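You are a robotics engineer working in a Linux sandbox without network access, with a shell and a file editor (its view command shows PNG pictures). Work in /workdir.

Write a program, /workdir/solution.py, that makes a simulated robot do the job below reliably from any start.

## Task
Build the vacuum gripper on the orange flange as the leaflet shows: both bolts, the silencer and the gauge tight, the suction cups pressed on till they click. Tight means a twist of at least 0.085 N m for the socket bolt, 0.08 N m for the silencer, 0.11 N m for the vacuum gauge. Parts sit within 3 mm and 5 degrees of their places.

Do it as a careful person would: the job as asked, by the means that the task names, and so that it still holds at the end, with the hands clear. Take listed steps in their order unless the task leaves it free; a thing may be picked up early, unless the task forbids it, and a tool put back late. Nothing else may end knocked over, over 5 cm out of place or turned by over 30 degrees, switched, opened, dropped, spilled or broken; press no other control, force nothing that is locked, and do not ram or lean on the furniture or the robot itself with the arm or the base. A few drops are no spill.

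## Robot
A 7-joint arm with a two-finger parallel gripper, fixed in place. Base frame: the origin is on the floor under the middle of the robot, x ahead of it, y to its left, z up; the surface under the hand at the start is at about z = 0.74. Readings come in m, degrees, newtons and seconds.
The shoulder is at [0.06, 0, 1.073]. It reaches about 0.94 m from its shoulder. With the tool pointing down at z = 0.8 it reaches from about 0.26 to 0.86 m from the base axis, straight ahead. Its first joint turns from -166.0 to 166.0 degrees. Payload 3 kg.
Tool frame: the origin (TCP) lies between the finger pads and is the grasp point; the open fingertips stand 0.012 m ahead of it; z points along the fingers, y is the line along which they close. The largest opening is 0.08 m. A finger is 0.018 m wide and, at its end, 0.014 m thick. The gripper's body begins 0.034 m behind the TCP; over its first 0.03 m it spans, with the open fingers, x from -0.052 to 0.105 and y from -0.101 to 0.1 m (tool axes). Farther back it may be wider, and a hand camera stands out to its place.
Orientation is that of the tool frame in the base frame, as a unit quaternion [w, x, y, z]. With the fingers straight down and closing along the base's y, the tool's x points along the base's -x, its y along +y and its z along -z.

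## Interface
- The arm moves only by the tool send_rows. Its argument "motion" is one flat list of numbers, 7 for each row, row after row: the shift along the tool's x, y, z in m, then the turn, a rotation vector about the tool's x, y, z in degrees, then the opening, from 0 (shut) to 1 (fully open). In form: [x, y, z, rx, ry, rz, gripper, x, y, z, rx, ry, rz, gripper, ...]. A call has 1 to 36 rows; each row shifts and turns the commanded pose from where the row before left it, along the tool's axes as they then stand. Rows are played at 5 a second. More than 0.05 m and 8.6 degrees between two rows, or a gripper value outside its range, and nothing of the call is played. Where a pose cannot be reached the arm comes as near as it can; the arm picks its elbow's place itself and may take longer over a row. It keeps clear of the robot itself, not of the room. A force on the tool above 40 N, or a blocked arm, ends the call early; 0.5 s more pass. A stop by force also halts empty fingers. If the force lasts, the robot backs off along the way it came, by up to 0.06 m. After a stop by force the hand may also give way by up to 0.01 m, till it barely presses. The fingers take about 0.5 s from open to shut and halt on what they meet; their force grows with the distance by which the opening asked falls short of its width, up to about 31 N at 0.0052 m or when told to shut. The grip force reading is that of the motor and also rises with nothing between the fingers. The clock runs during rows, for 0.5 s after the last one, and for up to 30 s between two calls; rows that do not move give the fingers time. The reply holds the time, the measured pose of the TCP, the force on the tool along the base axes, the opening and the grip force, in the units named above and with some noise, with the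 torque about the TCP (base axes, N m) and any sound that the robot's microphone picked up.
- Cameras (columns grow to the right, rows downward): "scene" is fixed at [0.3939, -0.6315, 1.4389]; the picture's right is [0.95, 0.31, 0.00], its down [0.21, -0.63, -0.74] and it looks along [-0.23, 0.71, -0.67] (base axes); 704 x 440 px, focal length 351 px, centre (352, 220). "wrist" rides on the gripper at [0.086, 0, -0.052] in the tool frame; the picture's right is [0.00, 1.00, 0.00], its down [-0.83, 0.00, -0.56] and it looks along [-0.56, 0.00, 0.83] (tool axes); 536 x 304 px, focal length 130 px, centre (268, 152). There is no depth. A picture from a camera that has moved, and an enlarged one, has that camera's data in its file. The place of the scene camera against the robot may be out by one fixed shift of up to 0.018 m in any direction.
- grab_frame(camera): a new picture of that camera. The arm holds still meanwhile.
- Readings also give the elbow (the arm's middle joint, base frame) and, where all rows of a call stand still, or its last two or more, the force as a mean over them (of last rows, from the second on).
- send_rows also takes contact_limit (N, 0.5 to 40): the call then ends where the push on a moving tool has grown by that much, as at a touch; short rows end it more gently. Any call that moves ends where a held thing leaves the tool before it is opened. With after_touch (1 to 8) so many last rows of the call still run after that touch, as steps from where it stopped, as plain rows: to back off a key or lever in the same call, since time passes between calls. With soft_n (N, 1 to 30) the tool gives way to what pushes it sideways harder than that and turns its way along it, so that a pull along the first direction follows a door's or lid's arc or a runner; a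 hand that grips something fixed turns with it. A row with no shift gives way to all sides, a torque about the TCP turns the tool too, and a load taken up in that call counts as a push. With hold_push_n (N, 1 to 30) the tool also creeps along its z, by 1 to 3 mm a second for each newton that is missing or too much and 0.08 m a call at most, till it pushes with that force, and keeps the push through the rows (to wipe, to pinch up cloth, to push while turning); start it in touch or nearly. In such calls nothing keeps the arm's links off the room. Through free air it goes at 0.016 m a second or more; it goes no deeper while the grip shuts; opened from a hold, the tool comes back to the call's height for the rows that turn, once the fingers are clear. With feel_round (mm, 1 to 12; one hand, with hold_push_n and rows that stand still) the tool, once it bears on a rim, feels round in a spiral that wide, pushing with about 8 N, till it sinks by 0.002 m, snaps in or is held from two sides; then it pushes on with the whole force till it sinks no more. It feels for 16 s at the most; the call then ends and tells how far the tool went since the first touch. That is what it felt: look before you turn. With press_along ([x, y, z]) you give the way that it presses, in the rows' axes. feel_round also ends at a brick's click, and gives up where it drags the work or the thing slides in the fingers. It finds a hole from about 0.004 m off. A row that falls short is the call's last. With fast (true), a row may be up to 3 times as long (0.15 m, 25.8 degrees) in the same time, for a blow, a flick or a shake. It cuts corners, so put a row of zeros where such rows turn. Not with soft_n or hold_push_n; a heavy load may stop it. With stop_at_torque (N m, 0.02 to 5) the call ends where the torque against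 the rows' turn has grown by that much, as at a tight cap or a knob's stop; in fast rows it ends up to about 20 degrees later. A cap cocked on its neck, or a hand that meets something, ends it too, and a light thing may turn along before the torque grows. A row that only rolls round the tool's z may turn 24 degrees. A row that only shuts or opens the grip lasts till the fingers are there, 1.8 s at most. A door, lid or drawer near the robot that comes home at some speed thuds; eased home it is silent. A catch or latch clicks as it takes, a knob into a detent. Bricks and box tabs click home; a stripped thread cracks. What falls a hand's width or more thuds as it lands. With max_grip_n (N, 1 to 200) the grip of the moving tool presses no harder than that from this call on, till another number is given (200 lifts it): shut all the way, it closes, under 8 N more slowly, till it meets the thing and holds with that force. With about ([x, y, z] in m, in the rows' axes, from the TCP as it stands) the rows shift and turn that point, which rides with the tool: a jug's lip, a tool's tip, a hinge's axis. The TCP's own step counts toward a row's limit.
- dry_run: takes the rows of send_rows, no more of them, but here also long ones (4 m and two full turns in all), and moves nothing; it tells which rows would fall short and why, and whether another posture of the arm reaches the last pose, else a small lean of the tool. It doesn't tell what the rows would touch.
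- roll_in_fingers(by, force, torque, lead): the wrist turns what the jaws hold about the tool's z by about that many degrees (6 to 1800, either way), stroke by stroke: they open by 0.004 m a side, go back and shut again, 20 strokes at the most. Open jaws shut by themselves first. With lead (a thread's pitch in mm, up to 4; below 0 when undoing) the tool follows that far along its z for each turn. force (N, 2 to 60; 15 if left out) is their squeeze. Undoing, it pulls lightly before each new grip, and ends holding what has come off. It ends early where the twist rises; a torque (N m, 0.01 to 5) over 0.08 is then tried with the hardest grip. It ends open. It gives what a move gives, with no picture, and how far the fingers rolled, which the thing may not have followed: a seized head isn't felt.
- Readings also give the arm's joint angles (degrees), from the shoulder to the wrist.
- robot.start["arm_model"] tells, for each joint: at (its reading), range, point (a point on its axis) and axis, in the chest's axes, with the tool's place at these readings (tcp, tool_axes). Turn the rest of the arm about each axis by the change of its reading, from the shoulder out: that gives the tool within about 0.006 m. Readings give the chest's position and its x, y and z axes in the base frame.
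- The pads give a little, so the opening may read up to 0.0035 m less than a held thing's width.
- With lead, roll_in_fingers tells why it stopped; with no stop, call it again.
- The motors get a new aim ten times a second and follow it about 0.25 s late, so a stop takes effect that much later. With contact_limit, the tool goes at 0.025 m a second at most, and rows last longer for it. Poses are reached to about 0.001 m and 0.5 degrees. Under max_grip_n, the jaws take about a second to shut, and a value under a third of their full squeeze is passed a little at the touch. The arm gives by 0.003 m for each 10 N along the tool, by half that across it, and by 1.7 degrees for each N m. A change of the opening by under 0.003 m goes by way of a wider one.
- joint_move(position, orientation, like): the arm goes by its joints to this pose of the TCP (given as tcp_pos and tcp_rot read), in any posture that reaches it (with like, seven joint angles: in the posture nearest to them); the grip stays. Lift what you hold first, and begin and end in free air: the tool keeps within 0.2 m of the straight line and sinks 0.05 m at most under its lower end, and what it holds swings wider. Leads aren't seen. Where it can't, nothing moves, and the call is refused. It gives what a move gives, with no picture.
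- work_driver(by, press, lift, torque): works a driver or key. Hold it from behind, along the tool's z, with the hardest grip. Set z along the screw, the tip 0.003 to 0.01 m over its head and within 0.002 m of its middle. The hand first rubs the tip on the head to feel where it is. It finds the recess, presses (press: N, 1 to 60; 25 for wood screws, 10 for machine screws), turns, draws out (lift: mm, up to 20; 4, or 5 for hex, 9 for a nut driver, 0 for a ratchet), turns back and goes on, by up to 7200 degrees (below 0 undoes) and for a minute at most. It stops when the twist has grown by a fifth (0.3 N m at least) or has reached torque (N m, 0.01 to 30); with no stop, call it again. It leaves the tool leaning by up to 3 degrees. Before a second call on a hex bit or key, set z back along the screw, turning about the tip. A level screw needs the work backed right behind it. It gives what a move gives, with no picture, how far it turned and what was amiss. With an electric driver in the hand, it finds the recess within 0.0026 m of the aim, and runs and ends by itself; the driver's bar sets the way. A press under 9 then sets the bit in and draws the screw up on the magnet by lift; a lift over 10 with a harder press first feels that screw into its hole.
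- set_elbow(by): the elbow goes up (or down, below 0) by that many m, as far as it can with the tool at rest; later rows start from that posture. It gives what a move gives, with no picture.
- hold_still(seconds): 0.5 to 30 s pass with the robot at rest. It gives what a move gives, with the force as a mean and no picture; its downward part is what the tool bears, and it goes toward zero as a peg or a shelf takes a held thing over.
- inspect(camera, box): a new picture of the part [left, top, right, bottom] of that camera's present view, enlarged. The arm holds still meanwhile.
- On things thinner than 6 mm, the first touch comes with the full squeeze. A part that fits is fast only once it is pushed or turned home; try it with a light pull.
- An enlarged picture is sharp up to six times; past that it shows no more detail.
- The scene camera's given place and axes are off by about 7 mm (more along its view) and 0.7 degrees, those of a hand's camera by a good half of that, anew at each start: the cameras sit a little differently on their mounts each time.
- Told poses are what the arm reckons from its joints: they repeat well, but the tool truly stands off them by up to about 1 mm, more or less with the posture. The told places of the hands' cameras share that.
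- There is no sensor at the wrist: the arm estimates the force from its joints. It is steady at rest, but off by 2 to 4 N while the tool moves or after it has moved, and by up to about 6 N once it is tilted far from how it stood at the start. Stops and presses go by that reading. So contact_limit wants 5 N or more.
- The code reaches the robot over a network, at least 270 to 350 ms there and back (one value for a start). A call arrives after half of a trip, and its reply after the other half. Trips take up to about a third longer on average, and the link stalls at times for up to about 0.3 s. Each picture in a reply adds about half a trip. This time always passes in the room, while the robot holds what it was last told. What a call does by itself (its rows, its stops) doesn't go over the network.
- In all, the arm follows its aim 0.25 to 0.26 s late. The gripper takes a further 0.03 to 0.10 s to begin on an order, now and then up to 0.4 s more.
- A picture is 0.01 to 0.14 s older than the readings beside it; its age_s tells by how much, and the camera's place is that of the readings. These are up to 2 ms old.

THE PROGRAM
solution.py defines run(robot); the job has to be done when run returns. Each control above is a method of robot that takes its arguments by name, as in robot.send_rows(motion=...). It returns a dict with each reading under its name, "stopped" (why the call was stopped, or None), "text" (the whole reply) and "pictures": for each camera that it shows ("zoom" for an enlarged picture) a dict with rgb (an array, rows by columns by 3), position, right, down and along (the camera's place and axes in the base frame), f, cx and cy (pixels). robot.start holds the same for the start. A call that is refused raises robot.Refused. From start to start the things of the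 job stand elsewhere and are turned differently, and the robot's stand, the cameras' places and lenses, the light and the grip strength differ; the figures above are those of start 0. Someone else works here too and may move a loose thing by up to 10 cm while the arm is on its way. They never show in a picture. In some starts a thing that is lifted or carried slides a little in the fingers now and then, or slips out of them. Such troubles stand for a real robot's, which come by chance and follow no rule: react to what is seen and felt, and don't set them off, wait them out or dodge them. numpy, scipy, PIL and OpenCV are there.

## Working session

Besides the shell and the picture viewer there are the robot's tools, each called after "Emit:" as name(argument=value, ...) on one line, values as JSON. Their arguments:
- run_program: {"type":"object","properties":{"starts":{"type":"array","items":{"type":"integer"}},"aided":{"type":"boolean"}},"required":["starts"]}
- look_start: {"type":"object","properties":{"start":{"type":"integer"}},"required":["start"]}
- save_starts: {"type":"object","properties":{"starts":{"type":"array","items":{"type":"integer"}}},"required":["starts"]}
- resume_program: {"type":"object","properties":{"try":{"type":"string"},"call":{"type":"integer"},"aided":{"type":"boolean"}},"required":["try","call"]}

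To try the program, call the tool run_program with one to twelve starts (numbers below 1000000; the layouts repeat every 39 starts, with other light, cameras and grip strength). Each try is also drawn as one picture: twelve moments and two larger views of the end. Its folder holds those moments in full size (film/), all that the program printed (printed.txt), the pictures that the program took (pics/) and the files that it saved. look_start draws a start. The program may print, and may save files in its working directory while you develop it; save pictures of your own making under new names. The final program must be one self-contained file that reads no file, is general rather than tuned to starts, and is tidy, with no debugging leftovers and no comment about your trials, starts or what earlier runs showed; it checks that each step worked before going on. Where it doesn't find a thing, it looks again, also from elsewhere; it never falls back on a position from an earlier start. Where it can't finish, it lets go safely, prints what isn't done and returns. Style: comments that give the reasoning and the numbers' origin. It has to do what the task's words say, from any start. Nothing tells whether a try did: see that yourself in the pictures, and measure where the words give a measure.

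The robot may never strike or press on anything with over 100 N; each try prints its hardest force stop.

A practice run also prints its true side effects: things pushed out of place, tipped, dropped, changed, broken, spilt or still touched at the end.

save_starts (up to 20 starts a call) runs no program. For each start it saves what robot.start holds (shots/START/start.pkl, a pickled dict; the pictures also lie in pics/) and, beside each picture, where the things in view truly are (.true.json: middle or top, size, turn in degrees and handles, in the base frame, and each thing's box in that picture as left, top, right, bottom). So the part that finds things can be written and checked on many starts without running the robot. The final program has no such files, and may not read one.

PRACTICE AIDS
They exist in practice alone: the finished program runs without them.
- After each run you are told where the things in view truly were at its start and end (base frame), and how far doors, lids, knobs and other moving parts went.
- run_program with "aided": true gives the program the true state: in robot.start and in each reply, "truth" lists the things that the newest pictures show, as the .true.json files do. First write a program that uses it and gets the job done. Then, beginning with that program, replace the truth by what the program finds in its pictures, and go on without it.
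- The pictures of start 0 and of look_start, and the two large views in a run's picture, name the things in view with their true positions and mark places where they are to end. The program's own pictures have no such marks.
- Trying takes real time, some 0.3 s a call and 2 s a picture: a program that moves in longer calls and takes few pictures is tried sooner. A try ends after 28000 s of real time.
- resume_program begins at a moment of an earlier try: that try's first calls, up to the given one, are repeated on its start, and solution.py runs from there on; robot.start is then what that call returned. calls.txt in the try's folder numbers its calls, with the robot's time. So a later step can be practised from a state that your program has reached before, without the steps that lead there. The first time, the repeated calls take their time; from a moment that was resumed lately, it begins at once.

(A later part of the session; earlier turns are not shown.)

```bash
cd /workdir; cat src/80_hand.py
```

```text
# ---------------------------------------------------------------- picking up and putting down

class Grasp:
    """Where the fingers take a kind.

    level: the height on its axis where they touch it, and width: how wide it is there.
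    depth, aside: where that point lies on the pads, which reach 12 mm ahead of the TCP and 9 to each side.
    rough: only good for moving it to a better place; at: where the fingers take it, if off its axis.
    """

    def __init__(self, level, width, depth, aside=0.0, play=10.0, rough=False, at=(0, 0)):
        self.level, self.width, self.depth, self.aside, self.opening = level, width, depth, aside, width + play
        self.rough, self.at = rough, at

    def at_the_tips(self, depth, aside):
        return Grasp(self.level, self.width, depth, aside, self.opening - self.width, self.rough, self.at)

    def tool(self, pose, yaw, lean):
        return hand_pose(place(pose, (*self.at, self.level)), yaw, lean) @ shift(self.aside, 0, -self.depth)


GRASPS = {
    disc_kind: Grasp(9, 57, 6, play=13),
    plate_kind: Grasp(20, 20, 6),  # by the boss, with the tips above the dowels; the plate itself is too wide
    bolt_kind: Grasp(29, 10, 8, aside=3.5),  # by the head, off the pads' middle so that they pass the boss
    key_kind: Grasp(87, 18, 0, play=28),
    cartridge_kind: Grasp(30, 12, 6),
    silencer_kind: Grasp(21, 26, 6),
    gauge_kind: Grasp(21, 29, 7),
    cup_kind: Grasp(25, 30, -2),
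}
# Small parts that stand on their heads are taken by what is then uppermost.
FOOT_GRASPS = {bolt_kind: Grasp(5, 6, 6), cartridge_kind: Grasp(6, 12, 6), silencer_kind: Grasp(6, 26, 6),
               gauge_kind: Grasp(5, 9, 5), cup_kind: Grasp(5, 15, 5)}
# Near the bench the hand can lean from -44 degrees, where its camera would touch, to 56, where its back would.
LEANS, STEEP, LEAN_LIMIT = (0, 10, -10, 20, -20, 30, -30, 40, -40), (56, 50, 45), 44


def upright_lean(grip):
    """How the hand leans when the part that it holds so stands upright."""
    return np.degrees(np.arctan2(grip[0, 2], -grip[2, 2]))


def holding(grip, pose, yaw):
    """The tool's pose with a part so held at `pose`, turned about its axis to bring the hand to `yaw`."""
    if yaw is not None:
        pose = pose @ turn(z=yaw - yaw_of(pose @ invert(grip)))
    return pose @ invert(grip)


class Handler(Cell):
    """Takes things, watches them in the fingers and puts them down."""

    def near(self, thing):
        return [other.body for other in self.others(thing)
                if other.kind is not leaflet_kind and np.linalg.norm(other.middle - thing.middle) < 200]

    def strain(self, tool):
        """A small cost that keeps the wrist mid-range, and a leaning hand in the arm's plane."""
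        sideways = np.sin(np.radians(yaw_of(tool) - azimuth(tool[:3, 3] - self.arm.shoulder)))
        return abs(self.arm.wrist_turn(tool) + 45) / 200 + abs(sideways * tool[2, 0]) * 2

    # -- taking

    def ways_in(self, thing):
        """Groups of (grasp, yaw, lean), the most useful first.

        A thing that is not upright is taken as nearly along its own axis as the bench allows.
        """
        kind, pose, tilt = thing.kind, thing.pose, tilt_of(thing.pose)
        grasp = (FOOT_GRASPS if tilt > 160 else GRASPS)[kind]
        heading, all_round = azimuth(pose[:, 2]), azimuth(self.arm.shoulder - pose[:3, 3]) + np.arange(0, 360, 10)

        def group(grasps, yaws, lean):
            plans = [(grasp, yaw, lean) for grasp, yaw in zip(grasps, yaws)]
            tips = ((7, 3), (9, 5.5), (10, 6.5)) if lies(pose) else ((7, 3), (9, 5.5)) if lean else ()
            return plans + [(grasp.at_the_tips(depth, aside * np.sign(lean)), yaw, lean)
                            for grasp, yaw, _ in plans for depth, aside in tips]

        if not lies(pose):
            yaws = azimuth(pose[:, 0]) + np.array([90, -90]) if kind is key_kind else all_round
            for lean in STEEP + LEANS if tilt > 160 else LEANS + STEEP[::-1]:
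                yield group(itertools.repeat(grasp), yaws, lean)
            return
        for lean in (*STEEP, 40, 30, -30, 20, -20):
            if tilt - abs(lean) < LEAN_LIMIT:
                yield group([grasp], [heading + 180 * (lean > 0)], lean)
        for lean in LEANS:
            yield group([grasp] * 2, [heading, heading + 180], lean)
        spread = [2 * np.abs((thing.skin - thing.middle) @ hand_pose((0, 0, 0), yaw)[:3, 1]).max() for yaw in all_round]
        for lean in LEANS:
            yield group([Grasp(kind.middle[2], width, 5, play=7, rough=True) for width in spread], all_round, lean)

    def ways_to_slide(self, thing):
        """Groups of grasps for sliding: the key by its handle, either way round, and the plate by its nearest stem."""
        if thing.kind is key_kind:
            ways = [(Grasp(87, width, 0, play=24, rough=True), azimuth(thing.pose[:, 0]) + yaw)
                    for width, yaw in ((18, 90), (18, -90), (56, 0), (56, 180))]
        else:
            stem = min(STEM_PLACES, key=lambda stem: np.linalg.norm(place(thing.pose, (*stem, 0)) - self.arm.shoulder))
            ways = [(Grasp(31, 10, 4, rough=True, at=stem), yaw) for yaw in range(0, 360, 10)]
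        return [[(grasp, yaw, lean) for grasp, yaw in ways] for lean in LEANS]

    def plan_grasp(self, thing, things=None, most_lean=90, suits=lambda grip: True, ways=None):
        """(grasp, yaw, lean) with room for the hand, a view of the thing and a grip that `suits`, or None."""
        things = [other for other in (self.others() if things is None else things)
                  if other is not thing and (other.kind is leaflet_kind or np.linalg.norm(other.middle - thing.middle) < 400)]
        points = np.concatenate([thing.skin] + [other.skin for other in things])
        screens = [other.body for other in things if other.kind is not leaflet_kind]
        for least in (2.5, 1.0):
            for plans in ways or self.ways_in(thing):
                rated = []
                for grasp, yaw, lean in plans:
                    tool = grasp.tool(thing.pose, yaw, lean)
                    if abs(lean) <= most_lean and suits(invert(tool) @ thing.pose):
                        room = self.room(tool, grasp.opening, points)
                        if room > least and self.room(tool, grasp.width + 2, thing.skin) > 0.5:
                            cost = self.strain(tool) + grasp.depth / 4 - min(room, 4.5) + grasp.width / 10
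                            rated.append((cost, len(rated), tool, (grasp, yaw, lean)))
                for _, _, tool, plan in sorted(rated):
                    hover = backed(tool, 60)
                    eye = (hover @ self.camera.MOUNT)[:3, 3]
                    if (all(self.room(raised(hover, by), plan[0].opening, points) > 3 for by in (20, 45))
                            and self.reachable(tool, points) and self.reachable(raised(hover, 30), points)
                            and in_sight(thing.skin[::5], eye, screens).mean() > 0.6):
                        return plan
        return None

    def fit_resting(self, thing, pose, views):
        """A resting thing may differ from its guess by a shift, and by turns about the bench's axes."""
        level = invert(pose) @ shift(*place(pose, thing.kind.middle))
        turns = thing.kind.spin or thing.kind is disc_kind or lies(pose)
        slant = 3 * (lies(pose) or thing.kind is key_kind)
        spread = 2, 2, 1, slant, slant, 3 * bool(turns)
        return Fit(thing.kind.shape, pose, views, spread, self.near(thing), about=level)

    def first_look(self, thing):
        """Find the thing in a close-up; it may turn out to rest otherwise than it seemed from afar."""
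        kind, near = thing.kind, self.near(thing)
        view = self.look_at(thing.body)
        poses = [thing.pose, search(kind.shape, thing.pose, [view], 5, near)]
        if kind.spin:
            poses.append(hunt(kind.shape, thing.pose, [view], (1.5, 1.5, 0, *[3 * (kind is key_kind)] * 2, 8), others=near))
        if kind is disc_kind:
            # Its four holes differ only in size, so each of four ways round is tried.
            pose = best_of(DISC, spun(poses[1], 45, 1.5), [view])
            poses = [pose @ turn(z=angle) for angle in (0, 90, 180, 270)]
        foot = shift(*thing.middle[:2], thing.skin[:, 2].min()) @ turn(z=azimuth(thing.pose[:, 2]) - 90)
        for rest in filter(lies, kind.rests) if lies(thing.pose) else ():
            guesses = [pose @ rest for spot in spun(foot, 16, 4) for pose in shifted(spot, 4, 0.8)]
            poses.append(best_of(kind.shape, guesses, [view], near))
        fit = max((self.fit_resting(thing, pose, [view]) for pose in poses), key=lambda fit: fit.support)
        if fit.support < 0.45:
            raise Trouble(f"the {kind.name} is not where it was seen")
        thing.pose = fit.pose
        if kind.marks is not None:
            # The marked end shows some three times as much pattern as the other.
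            other = fit.pose @ shift(z=kind.shape.length) @ turn(x=180)
            odds = 1.6 if tilt_of(fit.pose) < 20 else 1.0
            if pattern(kind.marks, other, view, near) > odds * pattern(kind.marks, fit.pose, view, near):
                thing.pose = other
        return view

    def close_on(self, thing, plan):
        """Grip a thing as planned; nothing is gripped if a close look calls for another plan."""
        arm, kind, guess = self.arm, thing.kind, thing.pose
        grasp, yaw, lean = plan
        axis = 0 if kind is key_kind else 2

        def gripped():
            """The thing's pose once the fingers have shut, and the tool's."""
            swing = azimuth(thing.pose[:, axis]) - azimuth(guess[:, axis]) if kind is key_kind or lies(guess) else 0
            if kind is not key_kind:
                return thing.pose, grasp.tool(thing.pose, yaw + swing, lean)
            # A key that leans in its hole is set upright across the pads; along them the hand leans with it.
            foot = shift(*thing.pose[:3, 3]) @ turn(z=yaw + swing)
            slant = np.degrees(np.arcsin(foot[:3, 0] @ thing.pose[:3, 2]))
            pose = foot @ turn(y=slant) @ turn(z=azimuth(guess[:, 0]) - yaw)
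            return pose, grasp.tool(pose, yaw + swing, lean - slant)

        def look_again():
            views.append(self.look_at(thing.body))
            fit = self.fit_resting(thing, thing.pose, views)
            if fit.last_support < 0.25:
                raise Trouble(f"the {kind.name} is no longer where it was seen")
            thing.pose = fit.pose

        arm.opening = grasp.opening
        self.travel(backed(gripped()[1], 60))
        if not self.all_in_place():
            raise Trouble("something on the bench has been moved")
        views = [self.first_look(thing)]
        if thing.pose[:3, 2] @ guess[:3, 2] < np.cos(np.radians(8)):
            return
        # A second look on the way down gives the height as well.
        arm.go(backed(gripped()[1], 22), speed=80)
        look_again()
        _, tool = gripped()
        arm.home_in(tool, -tool[:3, 2], within=0.6)
        look_again()
        grip = invert(views[-1].tool) @ gripped()[0]
        grip[1, 3] -= place(grip, (*grasp.at, grasp.level))[1]  # the fingers centre it
        arm.jaws(0, 200)
        self.held, self.grip, self.first_grip, self.grasp, self.lean = thing, grip, grip, grasp, lean
        thing.perched = False

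    def pick(self, thing, plan):
        self.close_on(thing, plan)
        if self.held:
            self.withdraw(35)
            self.check_grip()

    def in_the_way(self, movers, step):
        swept = cKDTree(np.concatenate([thing.skin + part * step for thing in movers for part in span(0, 1, 0.1)]))
        return [other for other in self.others(*movers)
                if swept.query(other.skin, distance_upper_bound=5)[0].min() < 5]

    def plan_slide(self, thing, foot, step):
        """A grasp by which a thing can be slid by `step`, together with the `foot` that it stands on; or None."""
        farther = max(thing, Thing(thing.kind, shift(*step) @ thing.pose), key=self.distance)
        plan = self.plan_grasp(farther, self.others(thing, foot), ways=self.ways_to_slide(thing))
        points = self.obstacles(thing, foot)
        if plan and all(self.room(shift(*part * step) @ plan[0].tool(thing.pose, *plan[1:]), plan[0].opening, points) > 2
                        for part in span(0, 1, 0.25)):
            return plan
        return None

    def slide(self, thing, plan, step):
        self.close_on(thing, plan)
        if self.held:
            try:
                self.arm.go(shift(*step) @ self.arm.aim, speed=20)
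            finally:
                self.let_go()
            self.withdraw(50)
            self.survey()

    def withdraw(self, by):
        """Leave straight up if there is room, else the way the fingers point."""
        arm, points = self.arm, self.obstacles()
        ways = [[raised(arm.aim, part) for part in span(4, by, 10)],
                [backed(raised(arm.aim, 4), part) for part in span(0, by, 10)]]
        rooms = [min(self.room(tool, arm.width, points) for tool in way) for way in ways]
        way = ways[0] if self.held and rooms[0] > min(2.0, rooms[1] - 0.5) else ways[1]
        arm.go(way[0], way[-1], speed=50)

    def check_grip(self):
        """Find the held thing in the fingers again; it may have slid or be gone."""
        arm, kind = self.arm, self.held.kind
        if arm.width < 3 or (abs(arm.width - self.grasp.width) > 5 and not self.grasp.rough):
            raise Trouble(f"the {kind.name} is not in the fingers as it should be")
        if self.grasp.rough:
            return
        view = self.look_at((kind.shape, arm.pose @ self.grip))
        view.screens += [other.body for other in self.others() if other.kind in (plate_kind, key_kind) or other.mounted
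                         if np.linalg.norm(other.middle - arm.pose[:3, 3]) < 170]
        spin = 3 * bool(kind.spin or kind is disc_kind)
        about = invert(self.first_grip)
        # One picture tells little along its line of sight, so the fit keeps to where the thing was taken.
        fit = Fit(kind.shape, view.tool @ self.first_grip, [view], (0.3, 1, 0.7, 1, 2, spin), about=about)
        if fit.support < 0.82:
            # Between flat pads a thing can shift in their plane, swing about the closing line and roll.
            slid = hunt(kind.shape, view.tool @ self.grip, [view], (2, 0.3, 3, 0.5, 6, 2 * spin), invert(self.grip))
            other = Fit(kind.shape, slid, [view], (1, 0.5, 1, 1, 2, spin), about=invert(slid) @ view.tool)
            if other.support > fit.support + 0.1:
                fit, self.first_grip = other, invert(view.tool) @ other.pose
        if fit.support < 0.35:
            raise Trouble(f"the {kind.name} does not show in the fingers as it should")
        self.grip = invert(view.tool) @ fit.pose

    # -- putting down

    def plan_placing(self, thing, grip, pose, yaws):
        """[yaw] at which the hand has the most room to bring a thing down to `pose` and open, or []."""
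        points, opening = self.obstacles(thing), GRASPS[thing.kind].opening - 2
        points = points[np.linalg.norm(points - pose[:3, 3], axis=1) < 350]
        rated = []
        for yaw in yaws:
            tool = holding(grip, pose, yaw)
            room = min(self.room(raised(tool, by), opening, points) for by in (0, 12, 30))
            if room > 1.0:
                rated.append((self.strain(tool) - min(room, 6), len(rated), tool, yaw))
        for _, _, tool, yaw in sorted(rated):
            if self.reachable(tool, points) and self.reachable(raised(tool, 100), points):
                return [yaw]
        return []

    def bring(self, base, seat, entry, yaw):
        """Bring the held part to 3 mm over the place where it meets `base`, `entry` above its `seat` there.

        Part and base are measured by the same camera in the same posture, so the errors of both cancel.
        Returns the tool's pose with the part at its seat.
        """
        arm = self.arm

        def tool(height):
            return raised(holding(self.grip, base.pose @ seat, yaw), height)

        self.travel(tool(entry + 55))
        views = []
        for height in (55, 14):
            if views:
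                arm.go(tool(entry + height), speed=60)
            self.check_grip()
            views.append(self.look_at(base.body))
            views[-1].screens.append((self.held.kind.shape, views[-1].tool @ self.grip))
            pose = base.pose if base.mounted else search(base.kind.shape, base.pose, views, 5)
            fit = Fit(base.kind.shape, pose, views, (1, 1, 0.5 * len(views), 0, 0, 0.3 if base.mounted else 2), self.near(base))
            if fit.support > 0.35:
                base.pose = fit.pose
            elif not base.mounted:
                raise Trouble(f"the {base.kind.name} does not show where it should")
        for _ in range(4):
            aimed = self.grip
            arm.home_in(tool(entry + 3), UP, aimed[:3, 3])
            self.check_grip()
            far, angle = gap(aimed, self.grip)
            if far < 0.8 and angle < 1.5:
                break
            arm.go(tool(entry + 10), speed=30)
        self.grip = aimed
        return tool(0)

    def let_go(self, opening=None):
        arm, thing = self.arm, self.held
        thing.pose = arm.pose @ self.grip
        # The arm gives 0.3 mm a newton; unless that is eased off, the hand lurches on as it opens.
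        pressing = min(arm.pose[2, 3] - arm.aim[2, 3], 0.3 * (arm.force[2] - 4))
        if pressing > 0.5:
            arm.play([raised(arm.aim, pressing)])
        arm.jaws(opening or self.grasp.opening - 2)
        self.held = None
        return thing

    def free_spots(self, radius):
        """Places on the bare bench for a thing of this radius, the roomiest in easy reach first."""
        inside = ndimage.binary_erosion(self.search.area, iterations=10 + int(radius / 3))
        spots = self.search.ground[::6, ::6][inside[::6, ::6]]
        # The plate's place over the flange counts as taken from the start.
        taken = np.r_[self.obstacles(), place(self.flange.pose, plate_kind.skin)][:, :2]
        room = cKDTree(taken).query(spots[:, :2])[0] - radius
        out = np.linalg.norm((spots - self.arm.shoulder)[:, :2], axis=1)
        merit = np.minimum(room, 110) - np.abs(out - 540) / 4 - np.linalg.norm(spots - self.arm.pose[:3, 3], axis=1) / 20
        usable = (room > 8) & (out > 350) & (out < 770)
        return spots[usable][np.argsort(-merit[usable])]

    def can_right(self, kind, pose):
        """Whether a part let go at this slant can be taken so as to stand it up, even if it rolls a little."""
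        def stands(grip):
            return tilt_of(grip) > 180 - LEAN_LIMIT and self.room(shift(z=BENCH) @ invert(grip), 30, np.zeros((0, 3))) > 1

        rest = min(filter(lies, kind.rests), key=lambda rest: abs(tilt_of(rest) - tilt_of(pose)))
        spot = shift(*place(pose, kind.middle)[:2], BENCH) @ turn(z=azimuth(pose[:, 2]) - 90)
        rolled = spot @ shift(y=8), spot @ shift(x=10) @ turn(z=12), spot @ shift(x=-10) @ turn(z=-12)
        return all(self.plan_grasp(Thing(kind, spot @ rest), suits=stands) for spot in rolled)

    def plan_parking(self, opening):
        """The tool's pose for setting the held thing down, as near to upright as the hand can lean."""
        kind, points = self.held.kind, self.obstacles()
        skin, upright = place(self.grip, kind.skin), upright_lean(self.grip)
        spots = self.free_spots(np.linalg.norm(kind.skin[:, :2], axis=1).max())[:400:4]
        # A part let go at up to 105 degrees is well past tipping over, and comes to lie on its side.
        tilts = [0, *map(tilt_of, filter(lies, kind.rests)), *(92, 100, 105) * (kind in FOOT_GRASPS)]
        leans = [upright - np.sign(upright) * tilt for tilt in tilts if not self.grasp.rough] + [self.lean]
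        for choosy, lean in itertools.product((True, False), leans):
            for spot in spots if -LEAN_LIMIT < lean < STEEP[0] + 1 else ():
                for swing in (0, 180, 30, -30, 150, -150, 60, -60, 90, -90, 120, -120):
                    tool = hand_pose((0, 0, 0), azimuth(self.arm.shoulder - spot) + swing, lean)
                    foot, lying = place(tool, skin), lies(tool @ self.grip)
                    tool = shift(*(spot - [*foot[:, :2].mean(0), foot[:, 2].min() - 1.5 * lying])) @ tool
                    if (all(self.room(raised(tool, by), opening, points) > 1 for by in (0, 25))
                            and self.reachable(tool, points) and self.reachable(raised(tool, 70), points)
                            and not (choosy and lying and not self.can_right(kind, tool @ self.grip))):
                        return tool
        raise Trouble(f"there is no place to put the {kind.name} down")

    def put_down(self):
        """Set the held thing on a free place."""
        arm, rough = self.arm, self.grasp.rough
        opening = max(self.grasp.opening, GRASPS[self.held.kind].opening)
        tool = self.plan_parking(opening)
        self.travel(raised(tool, 35))
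        arm.go(raised(tool, 8), speed=50)
        arm.lower(raised(tool, -1), 10, speed=8)
        thing = self.let_go(opening)
        self.withdraw(50)
        if rough or tilt_of(thing.pose) > 5:
            self.survey()
```

```bash
cd /workdir; cat src/90_job.py
```

```text
# ---------------------------------------------------------------- the job

# Heights of the parts' undersides over the plate's: where they first meet it, and where they end.
BOLT_ENTRY, BOLT_RESTING, BOLT_SEAT = 7.0, -15.0, -19.0
CARTRIDGE_ENTRY, CARTRIDGE_SEAT = 26.5, 7.0
SILENCER_ENTRY, SILENCER_RESTING, SILENCER_SEAT = 43.0, 23.2, 20.0
GAUGE_ENTRY, GAUGE_RESTING, GAUGE_SEAT = 37.6, 35.2, 32.1
CUP_ENTRY, CUP_SEAT = 46.5, 40.3
SMALL_PARTS = (bolt_kind, cartridge_kind, silencer_kind, gauge_kind, cup_kind)
ALL_ROUND = np.arange(0, 360, 5)
UPRIGHT_REACH = 797  # from the shoulder, with the fingers straight down and the elbow not quite straight


class Job(Handler):

    def __init__(self, robot):
        super().__init__(robot)
        self.plate = self.key_seat = self.key_home = None

    # -- getting hold of a part

    def move_away(self, thing):
        """Carry a thing to a free place. False if the hand cannot get at it."""
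        plan = self.plan_grasp(thing)
        if plan:
            self.pick(thing, plan)
        if self.held:
            self.put_down()
        return bool(plan)

    def make_room(self, thing, most_lean=90):
        """Take one step toward getting at a thing. False if nothing would help."""
        neighbours = [other for other in self.others(thing) if other.kind in SMALL_PARTS + (disc_kind,) and not other.mounted]
        neighbours = sorted(neighbours, key=lambda other: np.linalg.norm(other.middle - thing.middle))[:4]
        if self.plan_grasp(thing, self.others(*neighbours), most_lean):
            for count in (1, 2, 3, 4):
                for away in itertools.combinations(neighbours, count):
                    if self.plan_grasp(thing, self.others(*away), most_lean) and any(map(self.move_away, away)):
                        return True
        if thing.kind is plate_kind and self.distance(thing) > UPRIGHT_REACH:
            return self.draw_nearer(thing, thing, thing, most_lean, neighbours)
        # The key stands 100 mm tall, so it shuts off what lies behind it from a leaning hand.
        return any(self.draw_nearer(key, self.block(), thing, most_lean, neighbours)
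                   for key in self.loose(key_kind) if np.linalg.norm(key.middle - thing.middle) < 180)

    def draw_nearer(self, thing, foot, wanted, most_lean, movable):
        """Slide a thing on its foot just far enough to get at the `wanted` one, or move a part out of its way."""
        inward = azimuth(self.arm.shoulder - thing.middle)
        steps = [place(turn(z=inward + swing), (by, 0, 0)) for by in (25, 40, 55, 70, 85) for swing in (0, 25, -25, 50, -50)]

        def helps(step):
            moved = {mover: Thing(mover.kind, shift(*step) @ mover.pose) for mover in (thing, foot)}
            then = [moved.get(other, other) for other in self.others(*movable)]
            return self.plan_grasp(moved.get(wanted, wanted), then, most_lean)

        ways = [(self.in_the_way((thing, foot), step), step) for step in steps]
        for blockers, step in sorted(ways, key=lambda way: len(way[0])):
            # It may come a little less far than the hand, so 8 mm are kept in reserve.
            if (all(other.kind in SMALL_PARTS and not other.mounted for other in blockers)
                    and helps(step) and helps(step * (1 - 8 / np.linalg.norm(step)))):
                if any(map(self.move_away, blockers)):
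                    return True
                plan = not blockers and self.plan_slide(thing, foot, step)
                if plan:
                    if thing.kind is key_kind and self.key_home is None:
                        self.key_home = thing.middle
                    self.slide(thing, plan, step)
                    return True
        return False

    def fetch(self, kind, pose, yaws):
        """Take a loose part so that it can be put at `pose`, regrasping as needed. Returns the hand's yaw there."""
        def placing(thing, grip):
            # A cup held at more of a slant would swing in the fingers when it is pressed.
            if abs(upright_lean(grip)) > (32 if kind is cup_kind else LEAN_LIMIT) or abs(grip[1, 2]) > 0.1:
                return []
            # The plate hides the flange unless the camera looks past one of its long sides.
            if kind is plate_kind and abs(grip[1, 0]) < 0.75:
                return []
            return self.plan_placing(thing, grip, pose, yaws)

        def suits(grip):
            # A round part is held alike from all sides, which saves most of the reckoning.
            alike = tuple(np.round(grip[:3, 2:] if len(yaws) > 1 else grip, 2).flat)
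            if alike not in tried:
                tried[alike] = placing(thing, grip)
            return tried[alike]

        for _ in range(12):
            if self.held:
                if self.held.kind is kind and not self.grasp.rough:
                    for yaw in placing(self.held, self.grip):
                        return yaw
                self.put_down()
            loose = sorted(self.loose(kind), key=lambda thing: (
                not thing.perched, round(tilt_of(thing.pose) / 45), np.linalg.norm(thing.middle - pose[:3, 3])))
            if not loose:
                raise Trouble(f"no loose {kind.name} is to be seen")
            lean, tried = 30 if kind is plate_kind else 90, {}
            for thing in loose:
                plan = self.plan_grasp(thing, most_lean=lean, suits=suits) or self.plan_grasp(thing, most_lean=lean)
                if plan:
                    self.pick(thing, plan)
                    break
            else:
                if not any(self.make_room(thing, lean) for thing in loose):
                    raise Trouble(f"the hand cannot get at the {kind.name}")
        raise Trouble(f"no way was found to hold the {kind.name} upright")

    def clear_under_plate(self):
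        """Move the parts that the hand could not well reach when their turn has come."""
        plate = Thing(plate_kind, raised(self.flange.pose, DISC.length))
        fittings = [Thing(kind, plate.pose @ shift(*seat)) for kind, seat in (
            (silencer_kind, (0, 0, SILENCER_SEAT)), (gauge_kind, (*PORT_PLACE, GAUGE_SEAT)),
            *((cup_kind, (*stem, CUP_SEAT)) for stem in STEM_PLACES))]

        def hemmed_in(thing):
            fixed = [other for other in self.others() if other.kind not in SMALL_PARTS + (plate_kind,)] + [plate]
            fixed += fittings * (thing.kind is cup_kind) + fittings[:1] * (thing.kind is gauge_kind)
            return not self.plan_grasp(thing, fixed, most_lean=20)

        for _ in range(10):
            near = [thing for thing in self.others() if thing.kind in SMALL_PARTS
                    and np.linalg.norm((thing.middle - plate.middle)[:2]) < 300]
            if self.held or not any(self.move_away(thing) or self.make_room(thing) for thing in filter(hemmed_in, near)):
                return

    # -- putting it in

    def insert(self, base, seat, entry, yaw, force):
        """Put the held part on its seat in `base`; the depth reached, or a cup's click, tells that it is in."""
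        arm, kind = self.arm, self.held.kind

        def short():
            return arm.pose[2, 3] - tool[2, 3]

        def home():
            return any("snap" in sound for sound in arm.sounds) if kind is cup_kind else short() < 1.5

        for attempt in range(3):
            tool = self.bring(base, seat, entry, yaw)
            arm.sounds.clear()
            # The arm gives by 0.3 mm a newton, so it has to aim that far past the seat.
            arm.lower(raised(tool, -0.25 * force), force)
            if not home() and short() < 2.5 and kind is cup_kind:
                arm.lower(raised(tool, -10), 35)
                if short() < 0.7:
                    return
            if not home() and attempt:
                # It has missed the hole twice: feel for that in a small spiral.
                arm.leave_to("send_rows", motion=[0.0] * 7 * 5, hold_push_n=min(force, 24), feel_round=3,
                             press_along=[float(value) for value in -arm.aim[2, :3]])
            if home():
                return
            arm.go(raised(arm.aim, 20), speed=30)
        raise Trouble(f"the {kind.name} does not go in")

    def height_over(self, base, thing, highest):
        """How high a part stands on `base`, seen from the hand's present place; None if it does not show."""
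        pose = Fit(base.kind.shape, base.pose, [self.look_at(base.body)], (1, 1, 1, 0, 0, 0.3), self.near(base)).pose
        guess = pose @ invert(base.pose) @ thing.pose
        view, near = self.look_at(thing.body, (thing.kind.shape, raised(guess, highest))), self.near(thing)
        guesses = [best_of(thing.kind.shape, [raised(guess, by) for by in span(low, high, 0.4)], [view], near)
                   for low, high in ((-5, 5), (-5, highest))]
        fit = max((Fit(thing.kind.shape, guess, [view], (0.3, 0.3, 2, 0.5, 0.5, 0), near) for guess in guesses),
                  key=lambda fit: fit.support)
        return (invert(pose) @ fit.pose)[2, 3] if fit.support > 0.4 else None

    def confirm(self, base, thing, entry):
        """See that a part is at its seat, from a second side if need be."""
        arm, wanted = self.arm, (invert(base.pose) @ thing.pose)[2, 3]
        for swing in (0, 70, -140):
            if swing or np.linalg.norm((arm.pose[:3, 3] - thing.middle)[:2]) > 50:
                self.travel(hand_pose((*thing.middle[:2], FLANGE_TOP + 130), yaw_of(arm.pose) + swing))
            height = self.height_over(base, thing, entry + 2)
            if height is not None and abs(height - wanted) < 2.0:
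                return
        thing.mounted = False
        if height is None:
            self.things.remove(thing)
        else:
            thing.pose, thing.perched = raised(thing.pose, height - wanted), True
        raise Trouble(f"the {thing.kind.name} is not at its seat")

    def built_in(self, kind, pose):
        return next((thing for thing in self.things if thing.kind is kind and thing.mounted
                     and np.linalg.norm((thing.pose - pose)[:2, 3]) < 8), None)

    def mount(self, kind, base, seat, entry, yaws=ALL_ROUND, force=12):
        """Fetch a part, put it at `seat` on `base`, which it meets at the height `entry`, and check it."""
        thing, entry = self.built_in(kind, base.pose @ seat), entry - seat[2, 3]
        if not thing:
            yaw = self.fetch(kind, base.pose @ seat, yaws)
            try:
                self.insert(base, seat, entry, yaw, force)
            except Trouble:
                # If it has left the fingers right over its seat, it may well be there.
                if self.arm.width > 3 or np.linalg.norm((self.arm.pose - base.pose @ seat)[:2, 3]) > 25:
                    raise
            thing = self.let_go()
            thing.pose, thing.mounted = base.pose @ seat, True
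            self.withdraw(55)
            if kind is cup_kind and "pop" in " ".join(self.arm.sounds).split("snap")[-1]:
                thing.mounted, thing.perched = False, True
                raise Trouble("the suction cup has popped off again")
        self.confirm(base, thing, entry)
        return thing

    # -- the leaflet's steps

    def fit_disc(self):
        self.mount(disc_kind, self.flange, np.eye(4), 24, [None])

    def fit_plate(self):
        if self.loose(plate_kind):
            self.clear_under_plate()
        self.plate = self.mount(plate_kind, self.flange, shift(z=DISC.length), 24, [None], 14)

    def set_bolt(self, x, y):
        # The fingers pass the boss only with the camera side facing away from it.
        outward = azimuth(self.plate.pose[:3, :2] @ (x, y))
        self.mount(bolt_kind, self.plate, shift(x, y, BOLT_RESTING), BOLT_ENTRY, outward + span(-30, 30, 5), force=8)

    def take_key(self):
        """Hold the key along the tool's axis; if it has slid askew, put it back and take it anew."""
        for _ in range(8):
            if self.held:
                self.check_grip()
                if self.held.kind is not key_kind:
                    self.put_down()
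                elif np.hypot(*self.grip[:2, 3]) > 4 or tilt_of(self.grip) < 177:
                    self.return_key()
                else:
                    return
            keys = self.loose(key_kind)
            # The robot turns a key about the tool's axis, so the hand must not lean when it takes it.
            plan = keys and self.plan_grasp(keys[0], most_lean=0)
            if not plan:
                if keys and self.make_room(keys[0], 0):
                    continue
                break
            spin = azimuth((invert(self.block().pose) @ keys[0].pose)[:, 0])
            self.key_seat = KEY_SEAT @ turn(z=spin)
            self.pick(keys[0], plan)
        raise Trouble("the hand cannot get hold of the hex key")

    def block(self):
        for block in self.loose(block_kind):
            return block
        raise Trouble("the drilled block is not to be seen")

    def tighten_bolt(self, x, y):
        """Drive the bolt until the twist has risen twice running, with its head down on the plate."""
        arm, plate = self.arm, self.plate
        head, tight = shift(x, y, BOLT_RESTING + BOLT.length), 0
        for _ in range(14):
            self.take_key()
            if np.linalg.norm((arm.pose @ self.grip - plate.pose @ head)[:3, 3]) > 20:
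                yaws = self.plan_placing(self.held, self.grip, raised(plate.pose @ head, 5), ALL_ROUND)
                if not yaws:
                    raise Trouble("there is no room for the key over the bolt")
                self.bring(plate, head, 3, yaws[0])
            else:
                above = holding(self.grip, raised(plate.pose @ head, 4), yaw_of(arm.pose))
                arm.go(raised(above, 7), speed=30)
                arm.home_in(above, UP, self.grip[:3, 3], within=0.7)
            # 0.25 N m is three times what is asked, and well over the wrist's own friction of 0.1.
            reply = arm.leave_to("work_driver", by=3600, press=10, lift=5, torque=0.25)
            tip = (invert(plate.pose) @ arm.pose @ self.grip)[2, 3]
            # At the end the tip stands some 4 mm deep in a head that bears on the plate.
            seated = "twist" in (reply["stopped"] or "") and tip < BOLT_SEAT + BOLT.length - 2.5
            tight = tight + 1 if seated else 0
            arm.go(raised(arm.aim, 8), speed=20)
            if tight > 1 and reply["turned"] < 30:
                return arm.go(raised(arm.aim, 25), speed=50)
        raise Trouble("the bolt does not come tight")

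    def return_key(self):
        if self.held:
            self.insert(self.block(), self.key_seat, 17, None, force=7)
            self.let_go()
            self.withdraw(50)

    def fit_cartridge(self):
        self.mount(cartridge_kind, self.plate, shift(z=CARTRIDGE_SEAT), CARTRIDGE_ENTRY, force=14)

    def twist_home(self, opening):
        """Turn a seated part on with the hardest grip, and open without turning back. Returns the twist that it bore.

        Rolling may end a few degrees back from the seat, so the last turn is made by hand.
        """
        arm = self.arm

        def step():
            arm.play([arm.aim @ turn(z=2), arm.aim @ turn(z=4)])
            return arm.reply["moment"][2]

        # The reading includes the wrist's own friction, which shows while the fingers are open.
        idle = np.mean([step() for _ in range(3)][1:])
        arm.jaws(0, 200)
        twists = [0.0]
        while len(twists) < 9 and min(twists[-2:]) < 0.2:
            twists.append(step() - idle)
        arm.jaws(opening)
        return np.mean(twists[-2:])

    def screw_on(self, kind, x, y, entry, resting, seat, lead, torque):
        arm, plate, grasp = self.arm, self.plate, GRASPS[kind]
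        thing = self.built_in(kind, plate.pose @ shift(x, y)) or self.mount(kind, plate, shift(x, y, resting), entry, force=8)
        # It is taken anew, square and centred, since the wrist turns it about the tool's axis.
        points = self.obstacles()
        tools = [grasp.tool(plate.pose @ shift(x, y, (resting + seat) / 2 + 1), yaw, 0) for yaw in ALL_ROUND]
        tool = min((tool for tool in tools if -150 < arm.wrist_turn(tool) < 60),
                   key=lambda tool: self.strain(tool) - min(self.room(tool, grasp.opening, points), 4))
        arm.opening = grasp.opening
        self.travel(raised(tool, 25))
        arm.home_in(tool, UP)
        tool = raised(tool, (seat - resting) / 2)
        for _ in range(5):
            # The wrist's own friction adds 0.1 N m to what the robot feels.
            reply = arm.leave_to("roll_in_fingers", by=1440, force=15, torque=torque + 0.1, lead=lead)
            arm.jaws(grasp.opening)
            arm.go(raised(arm.aim, 12), raised(tool, 12), speed=40)
            arm.home_in(tool, UP)
            borne = self.twist_home(grasp.opening) if reply["stopped"] else 0
            if borne > torque + 0.05:
                break
        self.withdraw(55)
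        thing.pose = plate.pose @ shift(x, y, seat)
        height = self.height_over(plate, thing, 6)
        if borne <= torque + 0.05 or height is None or height > seat + 1.2:
            raise Trouble(f"the {kind.name} does not come tight")

    def press_cup(self, x, y):
        self.mount(cup_kind, self.plate, shift(x, y, CUP_SEAT), CUP_ENTRY, force=28)

    def restore_block(self):
        """If the block was drawn nearer, slide it back by its key."""
        for _ in range(3):
            keys = self.loose(key_kind)
            if self.key_home is None or (keys and np.linalg.norm(self.key_home - keys[0].middle) < 10):
                return
            step = keys and (self.key_home - keys[0].middle) * [1, 1, 0]
            plan = keys and not self.in_the_way((keys[0], self.block()), step) and self.plan_slide(keys[0], self.block(), step)
            if not plan:
                break
            self.slide(keys[0], plan, step)
        raise Trouble("the drilled block cannot be slid back to its place")

    # -- the whole

    def steps(self):
        yield "finding the flange", self.find_flange, ()
        yield "looking over the bench", self.survey, ()
        yield "the adapter disc", self.fit_disc, ()
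        yield "the gripper plate", self.fit_plate, ()
        for number, spot in enumerate(BOLT_PLACES, 1):
            yield f"putting in bolt {number}", self.set_bolt, spot
        for number, spot in enumerate(BOLT_PLACES, 1):
            yield f"tightening bolt {number}", self.tighten_bolt, spot
        yield "putting the key back", self.return_key, ()
        yield "the ejector cartridge", self.fit_cartridge, ()
        yield "the silencer", self.screw_on, (silencer_kind, 0, 0, SILENCER_ENTRY, SILENCER_RESTING, SILENCER_SEAT, 1.4, 0.08)
        yield "the vacuum gauge", self.screw_on, (gauge_kind, *PORT_PLACE, GAUGE_ENTRY, GAUGE_RESTING, GAUGE_SEAT, 1.0, 0.11)
        for number, spot in enumerate(STEM_PLACES, 1):
            yield f"suction cup {number}", self.press_cup, spot
        yield "putting the block back", self.restore_block, ()

    def recover(self, thorough=False):
        """After trouble: get clear, empty the fingers and look over the bench again."""
        arm = self.arm
        arm.leave_to("hold_still", seconds=1.0)
        with contextlib.suppress(Trouble):
            self.withdraw(40)
        self.untwist()
        if self.held:
            try:
                self.check_grip()
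            except Trouble:
                if arm.width > 3:
                    self.put_down()
                else:
                    self.things.remove(self.held)
                    self.held = None
        if not self.held:
            arm.jaws(60)
        if self.flange:
            self.survey(thorough)

    def attempt(self, name, step, given):
        for count in range(6):
            try:
                if count:
                    self.recover(thorough=count > 1)
                step(*given)
                return True
            except (Trouble, self.arm.robot.Refused) as trouble:
                print(f"{name}: {trouble}")
        return False

    def give_up(self):
        """Leave nothing in the fingers."""
        for way in (self.recover, self.return_key if self.held and self.held.kind is key_kind else self.put_down):
            try:
                if self.held:
                    way()
            except (Trouble, self.arm.robot.Refused) as trouble:
                print(f"letting go: {trouble}")

    def work(self):
        steps = list(self.steps())
        while steps and self.attempt(*steps[0]):
            steps.pop(0)
        if self.held:
            self.give_up()
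        self.arm.play(self.arm.line(raised(self.arm.aim, 60), 100))
        print("Not done: " + ", ".join(name for name, _, _ in steps) if steps else "The gripper is built.")


def run(robot):
    Job(robot).work()
```

```bash
cd /workdir; cat src/10_geometry.py src/20_arm.py src/30_camera.py
```

```text
"""Build the vacuum gripper on the orange flange, in the order of the leaflet.

Lengths are in mm and angles in degrees; only the calls to the robot use metres.
A pose is a 4 x 4 matrix. A part's own frame has its origin in the middle of its
underside, with z up as it stands in the finished gripper.
"""
import contextlib
import itertools

import cv2
import numpy as np
from scipy import ndimage
from scipy.spatial import cKDTree
from scipy.spatial.transform import Rotation

BENCH = 740.0  # height of the bench, from the robot's description
UP = np.array([0.0, 0.0, 1.0])


class Trouble(Exception):
    """A step did not work; the text says what was seen or felt."""


# ---------------------------------------------------------------- poses

def shift(x=0.0, y=0.0, z=0.0):
    pose = np.eye(4)
    pose[:3, 3] = x, y, z
    return pose


def turn(x=0.0, y=0.0, z=0.0):
    """The pose of a rotation vector."""
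    pose = np.eye(4)
    pose[:3, :3] = cv2.Rodrigues(np.radians([x, y, z]))[0]
    return pose


def nudge(six):
    """The pose of a shift (three numbers) and a rotation vector (three more)."""
    return shift(*six[:3]) @ turn(*six[3:])


def invert(pose):
    back = np.eye(4)
    back[:3, :3] = pose[:3, :3].T
    back[:3, 3] = -pose[:3, 3] @ pose[:3, :3]
    return back


def place(pose, points):
    return np.asarray(points, float) @ pose[:3, :3].T + pose[:3, 3]


def rotation_of(pose):
    return Rotation.from_matrix(pose[:3, :3]).as_rotvec(degrees=True)


def gap(a, b):
    """Distance and angle between two poses."""
    step = invert(a) @ b
    return np.linalg.norm(step[:3, 3]), np.linalg.norm(rotation_of(step))


def azimuth(vector):
    return np.degrees(np.arctan2(vector[1], vector[0]))


def wrap(angle, low=-180.0):
    return (angle - low) % 360.0 + low


def tilt_of(pose):
    return np.degrees(np.arccos(np.clip(pose[2, 2], -1, 1)))


def hand_pose(at, yaw, lean=0.0):
    """Fingers down at `at`, the camera side facing `yaw` and raised by `lean`."""
    return shift(*at) @ turn(z=yaw) @ turn(x=180) @ turn(y=lean)


def yaw_of(tool):
    """Where the camera side faces; read off the closing line, which stays level."""
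    return azimuth(tool[:3, 1]) + 90.0


def raised(pose, by):
    return shift(z=by) @ pose


def backed(tool, by):
    return tool @ shift(z=-by)


def grid(*axes):
    return np.stack(np.meshgrid(*axes, indexing="ij"), -1)


def span(low, high, step):
    return np.linspace(low, high, max(2, int(np.ceil(abs(high - low) / step)) + 1))


# ---------------------------------------------------------------- the arm

class Arm:
    """Moves in base coordinates, on top of the robot's relative rows."""

    def __init__(self, robot):
        self.robot = robot
        start = robot.start
        model = start["arm_model"]
        chest = 1000 * np.array(start["chest position"])
        self.rest = np.array(model["at"])
        self.limits = np.array(model["range"])
        self.axes = np.array(model["axis"])
        self.pivots = 1000 * np.array(model["point"]) + chest
        self.rest_tool = shift(*(1000 * np.array(model["tcp"]) + chest))
        self.rest_tool[:3, :3] = np.array(model["tool_axes"]).T
        self.shoulder = self.pivots[0]
        self.sounds, self.cut = [], 0.0
        self.note(start)
        self.aim = self.pose.copy()
        self.opening = 80.0

    def note(self, reply):
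        self.reply = reply
        w, x, y, z = reply["tcp_rot"]
        self.pose = shift(*(1000 * np.array(reply["tcp_pos"])))
        self.pose[:3, :3] = Rotation.from_quat([x, y, z, w]).as_matrix()
        self.width = 1000 * reply["width"]
        self.force = np.array(reply.get("mean force", reply["wrist_force"]))
        self.sounds += [str(reply["heard"])] if "heard" in reply else []
        # The wrist turns from -209 to 119 degrees; paths cut the circle in the gap between.
        # With the elbow swung aside the gap lies elsewhere, so the cut keeps clear of the present pose.
        now = wrap(self.wrist_turn(self.pose), reply["joint angles"][6] - 180)
        self.cut = np.clip(-225, now - 350, now - 10)
        return reply

    def call(self, name, **given):
        return self.note(getattr(self.robot, name)(**given))

    # -- kinematics, for planning only

    def forward(self, angles):
        chain, pivots, axes = np.eye(4), [], []
        for axis, pivot, by in zip(self.axes, self.pivots, angles - self.rest):
            pivots.append(place(chain, pivot))
            axes.append(chain[:3, :3] @ axis)
            joint = turn(*(axis * by))
            joint[:3, 3] = pivot - joint[:3, :3] @ pivot
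            chain = chain @ joint
        return chain @ self.rest_tool, np.array(pivots), np.array(axes)

    def wrist_turn(self, tool):
        """About what the last joint reads at this pose."""
        return wrap(azimuth(tool[:3, 3] - self.shoulder) + 180 - yaw_of(tool), self.cut)

    def posture(self, tool):
        """Joint angles and pivots for a pose with the elbow up, or None if it is out of easy reach."""
        angles = np.array([azimuth(tool[:3, 3] - self.shoulder), 25, 0, 100, 0, 60, self.wrist_turn(tool)])
        # The third joint swings the elbow aside, which it does only as far as it must.
        damping = np.diag([25.0, 25, 4000, 25, 200, 25, 25])
        for _ in range(30):
            now, pivots, axes = self.forward(angles)
            miss = np.r_[tool[:3, 3] - now[:3, 3], 300 * np.radians(rotation_of(tool @ invert(now)))]
            if np.linalg.norm(miss) < 0.5:
                break
            effect = np.c_[np.cross(axes, now[:3, 3] - pivots), 300 * axes]
            step = np.linalg.solve(effect @ effect.T + damping, effect @ miss)
            angles += np.degrees(step) * min(1.0, 0.5 / np.abs(step).max())
        else:
            return None
        inside = (angles > self.limits[:, 0] + 5).all() and (angles < self.limits[:, 1] - 5).all()
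        # The arm is straight when its elbow reads 27 degrees; a forearm rolled far may flip a wrist that is bent little.
        return (angles, pivots) if inside and angles[3] > 38 and abs(angles[4]) < (68 if angles[5] > 45 else 55) else None

    # -- moving

    def between(self, start, goal, steps):
        """Poses along a straight line; the hand turns the way round that its wrist allows."""
        yaws = yaw_of(start), yaw_of(goal)
        swing = wrap(azimuth(goal[:3, 3] - self.shoulder) - azimuth(start[:3, 3] - self.shoulder))
        spin = swing - self.wrist_turn(goal) + self.wrist_turn(start)
        first, last = (turn(z=-yaw) @ shift(*-pose[:3, 3]) @ pose for yaw, pose in zip(yaws, (start, goal)))
        tip = rotation_of(invert(first) @ last)
        count = steps(np.linalg.norm(goal[:3, 3] - start[:3, 3]), abs(spin) + np.linalg.norm(tip))
        return [shift(*(start[:3, 3] + part * (goal[:3, 3] - start[:3, 3]))) @ turn(z=yaws[0] + part * spin)
                @ first @ turn(*(part * tip)) for part in np.arange(1, count + 1) / count]

    def play(self, poses, **options):
        """Send poses as rows. Returns why the robot stopped, or None."""
        for begin in range(0, len(poses), 36):
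            motion = []
            for pose in poses[begin:begin + 36]:
                step = invert(self.aim) @ pose
                motion += [*(step[:3, 3] / 1000), *rotation_of(step), self.opening / 80]
                self.aim = pose
            reply = self.call("send_rows", motion=[float(value) for value in motion], **options)
            if reply["stopped"] or "out of reach" in reply["text"]:
                self.aim = self.pose.copy()
                return reply["stopped"] or "it is out of reach"
        return None

    def leave_to(self, name, **given):
        """Call a control that moves the hand by itself, and take over where it ends."""
        reply = self.call(name, **given)
        self.aim = self.pose.copy()
        return reply

    def line(self, goal, speed, start=None):
        """Rows to the goal at `speed` mm a second; the robot plays five a second, of 8.6 degrees at most."""
        return self.between(self.aim if start is None else start, goal,
                            lambda far, angle: max(1, int(np.ceil(max(5 * far / speed, angle / 8.0)))))

    def go(self, *goals, speed=150.0):
        """Move through free air."""
        poses = []
        for goal in goals:
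            poses += self.line(goal, speed, poses[-1] if poses else None)
        stopped = self.play(poses)
        if not stopped and not self.arrived():
            self.call("hold_still", seconds=0.5)
            if not self.arrived() and np.linalg.norm(self.force) < 9:
                # Nothing is in the way, so the robot's aim has drifted from the one kept here.
                self.aim = self.pose.copy()
                stopped = self.play(self.line(goals[-1], 30))
        if stopped or not self.arrived(6.0):
            self.aim = self.pose.copy()
            raise Trouble(f"the arm did not get where it was sent ({stopped or 'it fell short'})")

    def lag(self):
        """How far the hand stands sideways from its aim."""
        return (self.aim - self.pose)[:3, 3] * [1, 1, 0]

    def home_in(self, goal, back, point=(0, 0, 0), within=0.35):
        """Come in, against the direction `back`, so that `point` of the tool really stands where the goal has it.

        Friction leaves the joints up to 2 mm off their aim, and tiny moves stick. The miss stays
        the same during a descent, so it is read off and the descent is repeated with it allowed for.
        """
        bias = self.lag()
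        for attempt in range(5):
            self.go(shift(*bias) @ goal, speed=20)
            miss = place(self.pose, point) - place(goal, point)
            if (np.hypot(*miss[:2]) < within + 0.08 * attempt and abs(miss[2]) < 1.0) or attempt == 4:
                return
            bias -= miss
            self.go(shift(*(bias + 7 * back)) @ goal, speed=35)

    def lower(self, goal, force, speed=12.0):
        """Go straight down to the goal's height, or until something pushes back with `force`."""
        self.play(self.line(raised(self.aim, goal[2, 3] - self.aim[2, 3]), speed), contact_limit=force)

    def arrived(self, within=2.5):
        far, angle = gap(self.pose, self.aim)
        return far < within and angle < within / 2.7

    def jaws(self, opening, force=None):
        """Set the fingers; an opening of 0 grips with `force` newtons."""
        self.opening = float(np.clip(opening, 0, 80))
        self.play([self.aim] * 2, **({"max_grip_n": force} if force else {}))


# ---------------------------------------------------------------- pictures

class View:
    """One picture with its camera. The camera's axes are right, down and along."""

    def __init__(self, picture, correction=np.eye(4)):
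        self.rgb = picture["rgb"]
        self.focal = picture["f"]
        self.centre = np.array([picture["cx"], picture["cy"]]) - 0.5  # pixel 0 spans 0 to 1
        self.told = shift(*(1000 * picture["position"]))
        axes = np.stack([picture["right"], picture["down"], picture["along"]], 1)
        self.told[:3, :3] = Rotation.from_matrix(axes).as_matrix()
        self.pose = self.told @ correction
        self.smooth = cv2.GaussianBlur(self.rgb.astype(np.float32), (0, 0), 0.7)

    def project(self, points, camera=None):
        camera = self.pose if camera is None else camera
        local = (points - camera[:3, 3]) @ camera[:3, :3]
        return self.centre + self.focal * local[..., :2] / np.maximum(local[..., 2:], 1e-3)

    def shows(self, pixels, border=2):
        height, width = self.rgb.shape[:2]
        return ((pixels >= border) & (pixels <= [width - 1 - border, height - 1 - border])).all(-1)

    def sample(self, image, pixels):
        """Values of an image of this view's size at a two-dimensional array of pixels."""
        return cv2.remap(image, pixels.astype(np.float32), None, cv2.INTER_LINEAR, borderMode=cv2.BORDER_REPLICATE)


class HandCamera:
    """The wrist camera. `correction` takes its told place to the true one."""

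    FOCAL, CENTRE, SIZE = 130.1, np.array([268.0, 152.0]), np.array([536.0, 304.0])
    # Its told place on the hand: 86 mm out, 52 mm back, looking inward by 34.2 degrees.
    MOUNT = shift(86.4, 0, -52) @ turn(y=-34.17) @ turn(z=90)

    def __init__(self, arm):
        self.arm = arm
        self.correction = np.eye(4)

    def pixels(self, points, tool):
        local = place(invert(tool @ self.MOUNT @ self.correction), points)
        return self.CENTRE + self.FOCAL * local[..., :2] / np.maximum(local[..., 2:], 1e-3)

    def whole(self):
        return View(self.arm.robot.grab_frame(camera="wrist")["pictures"]["wrist"], self.correction)

    def part(self, low, high):
        """An enlarged part of the picture; past six times there is no more detail."""
        size = self.SIZE * np.clip(((high - low) / self.SIZE).max(), 1 / 6, 1)
        low = np.clip((low + high - size) / 2, 0, self.SIZE - size)
        box = [int(round(value)) for value in (*low, *(low + size))]
        return View(self.arm.robot.inspect(camera="wrist", box=box)["pictures"]["zoom"], self.correction)

    def mosaic(self):
        """The picture down to the fingers, put together from four parts enlarged 8/3 times."""
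        tiles = [[self.arm.robot.inspect(camera="wrist", box=[left, top, left + 201, top + 114])["pictures"]["zoom"]
                  for left in (67, 268)] for top in (0, 114)]
        rgb = np.vstack([np.hstack([tile["rgb"] for tile in row]) for row in tiles])
        return View({**tiles[0][0], "rgb": rgb}, self.correction)

    def close_up(self, points):
        pixels = np.clip(self.pixels(points, self.arm.pose), 0, self.SIZE)
        return self.part(pixels.min(0), pixels.max(0))

    def tool_at(self, view):
        """Where the hand stood for a picture."""
        return view.told @ invert(self.MOUNT)
```

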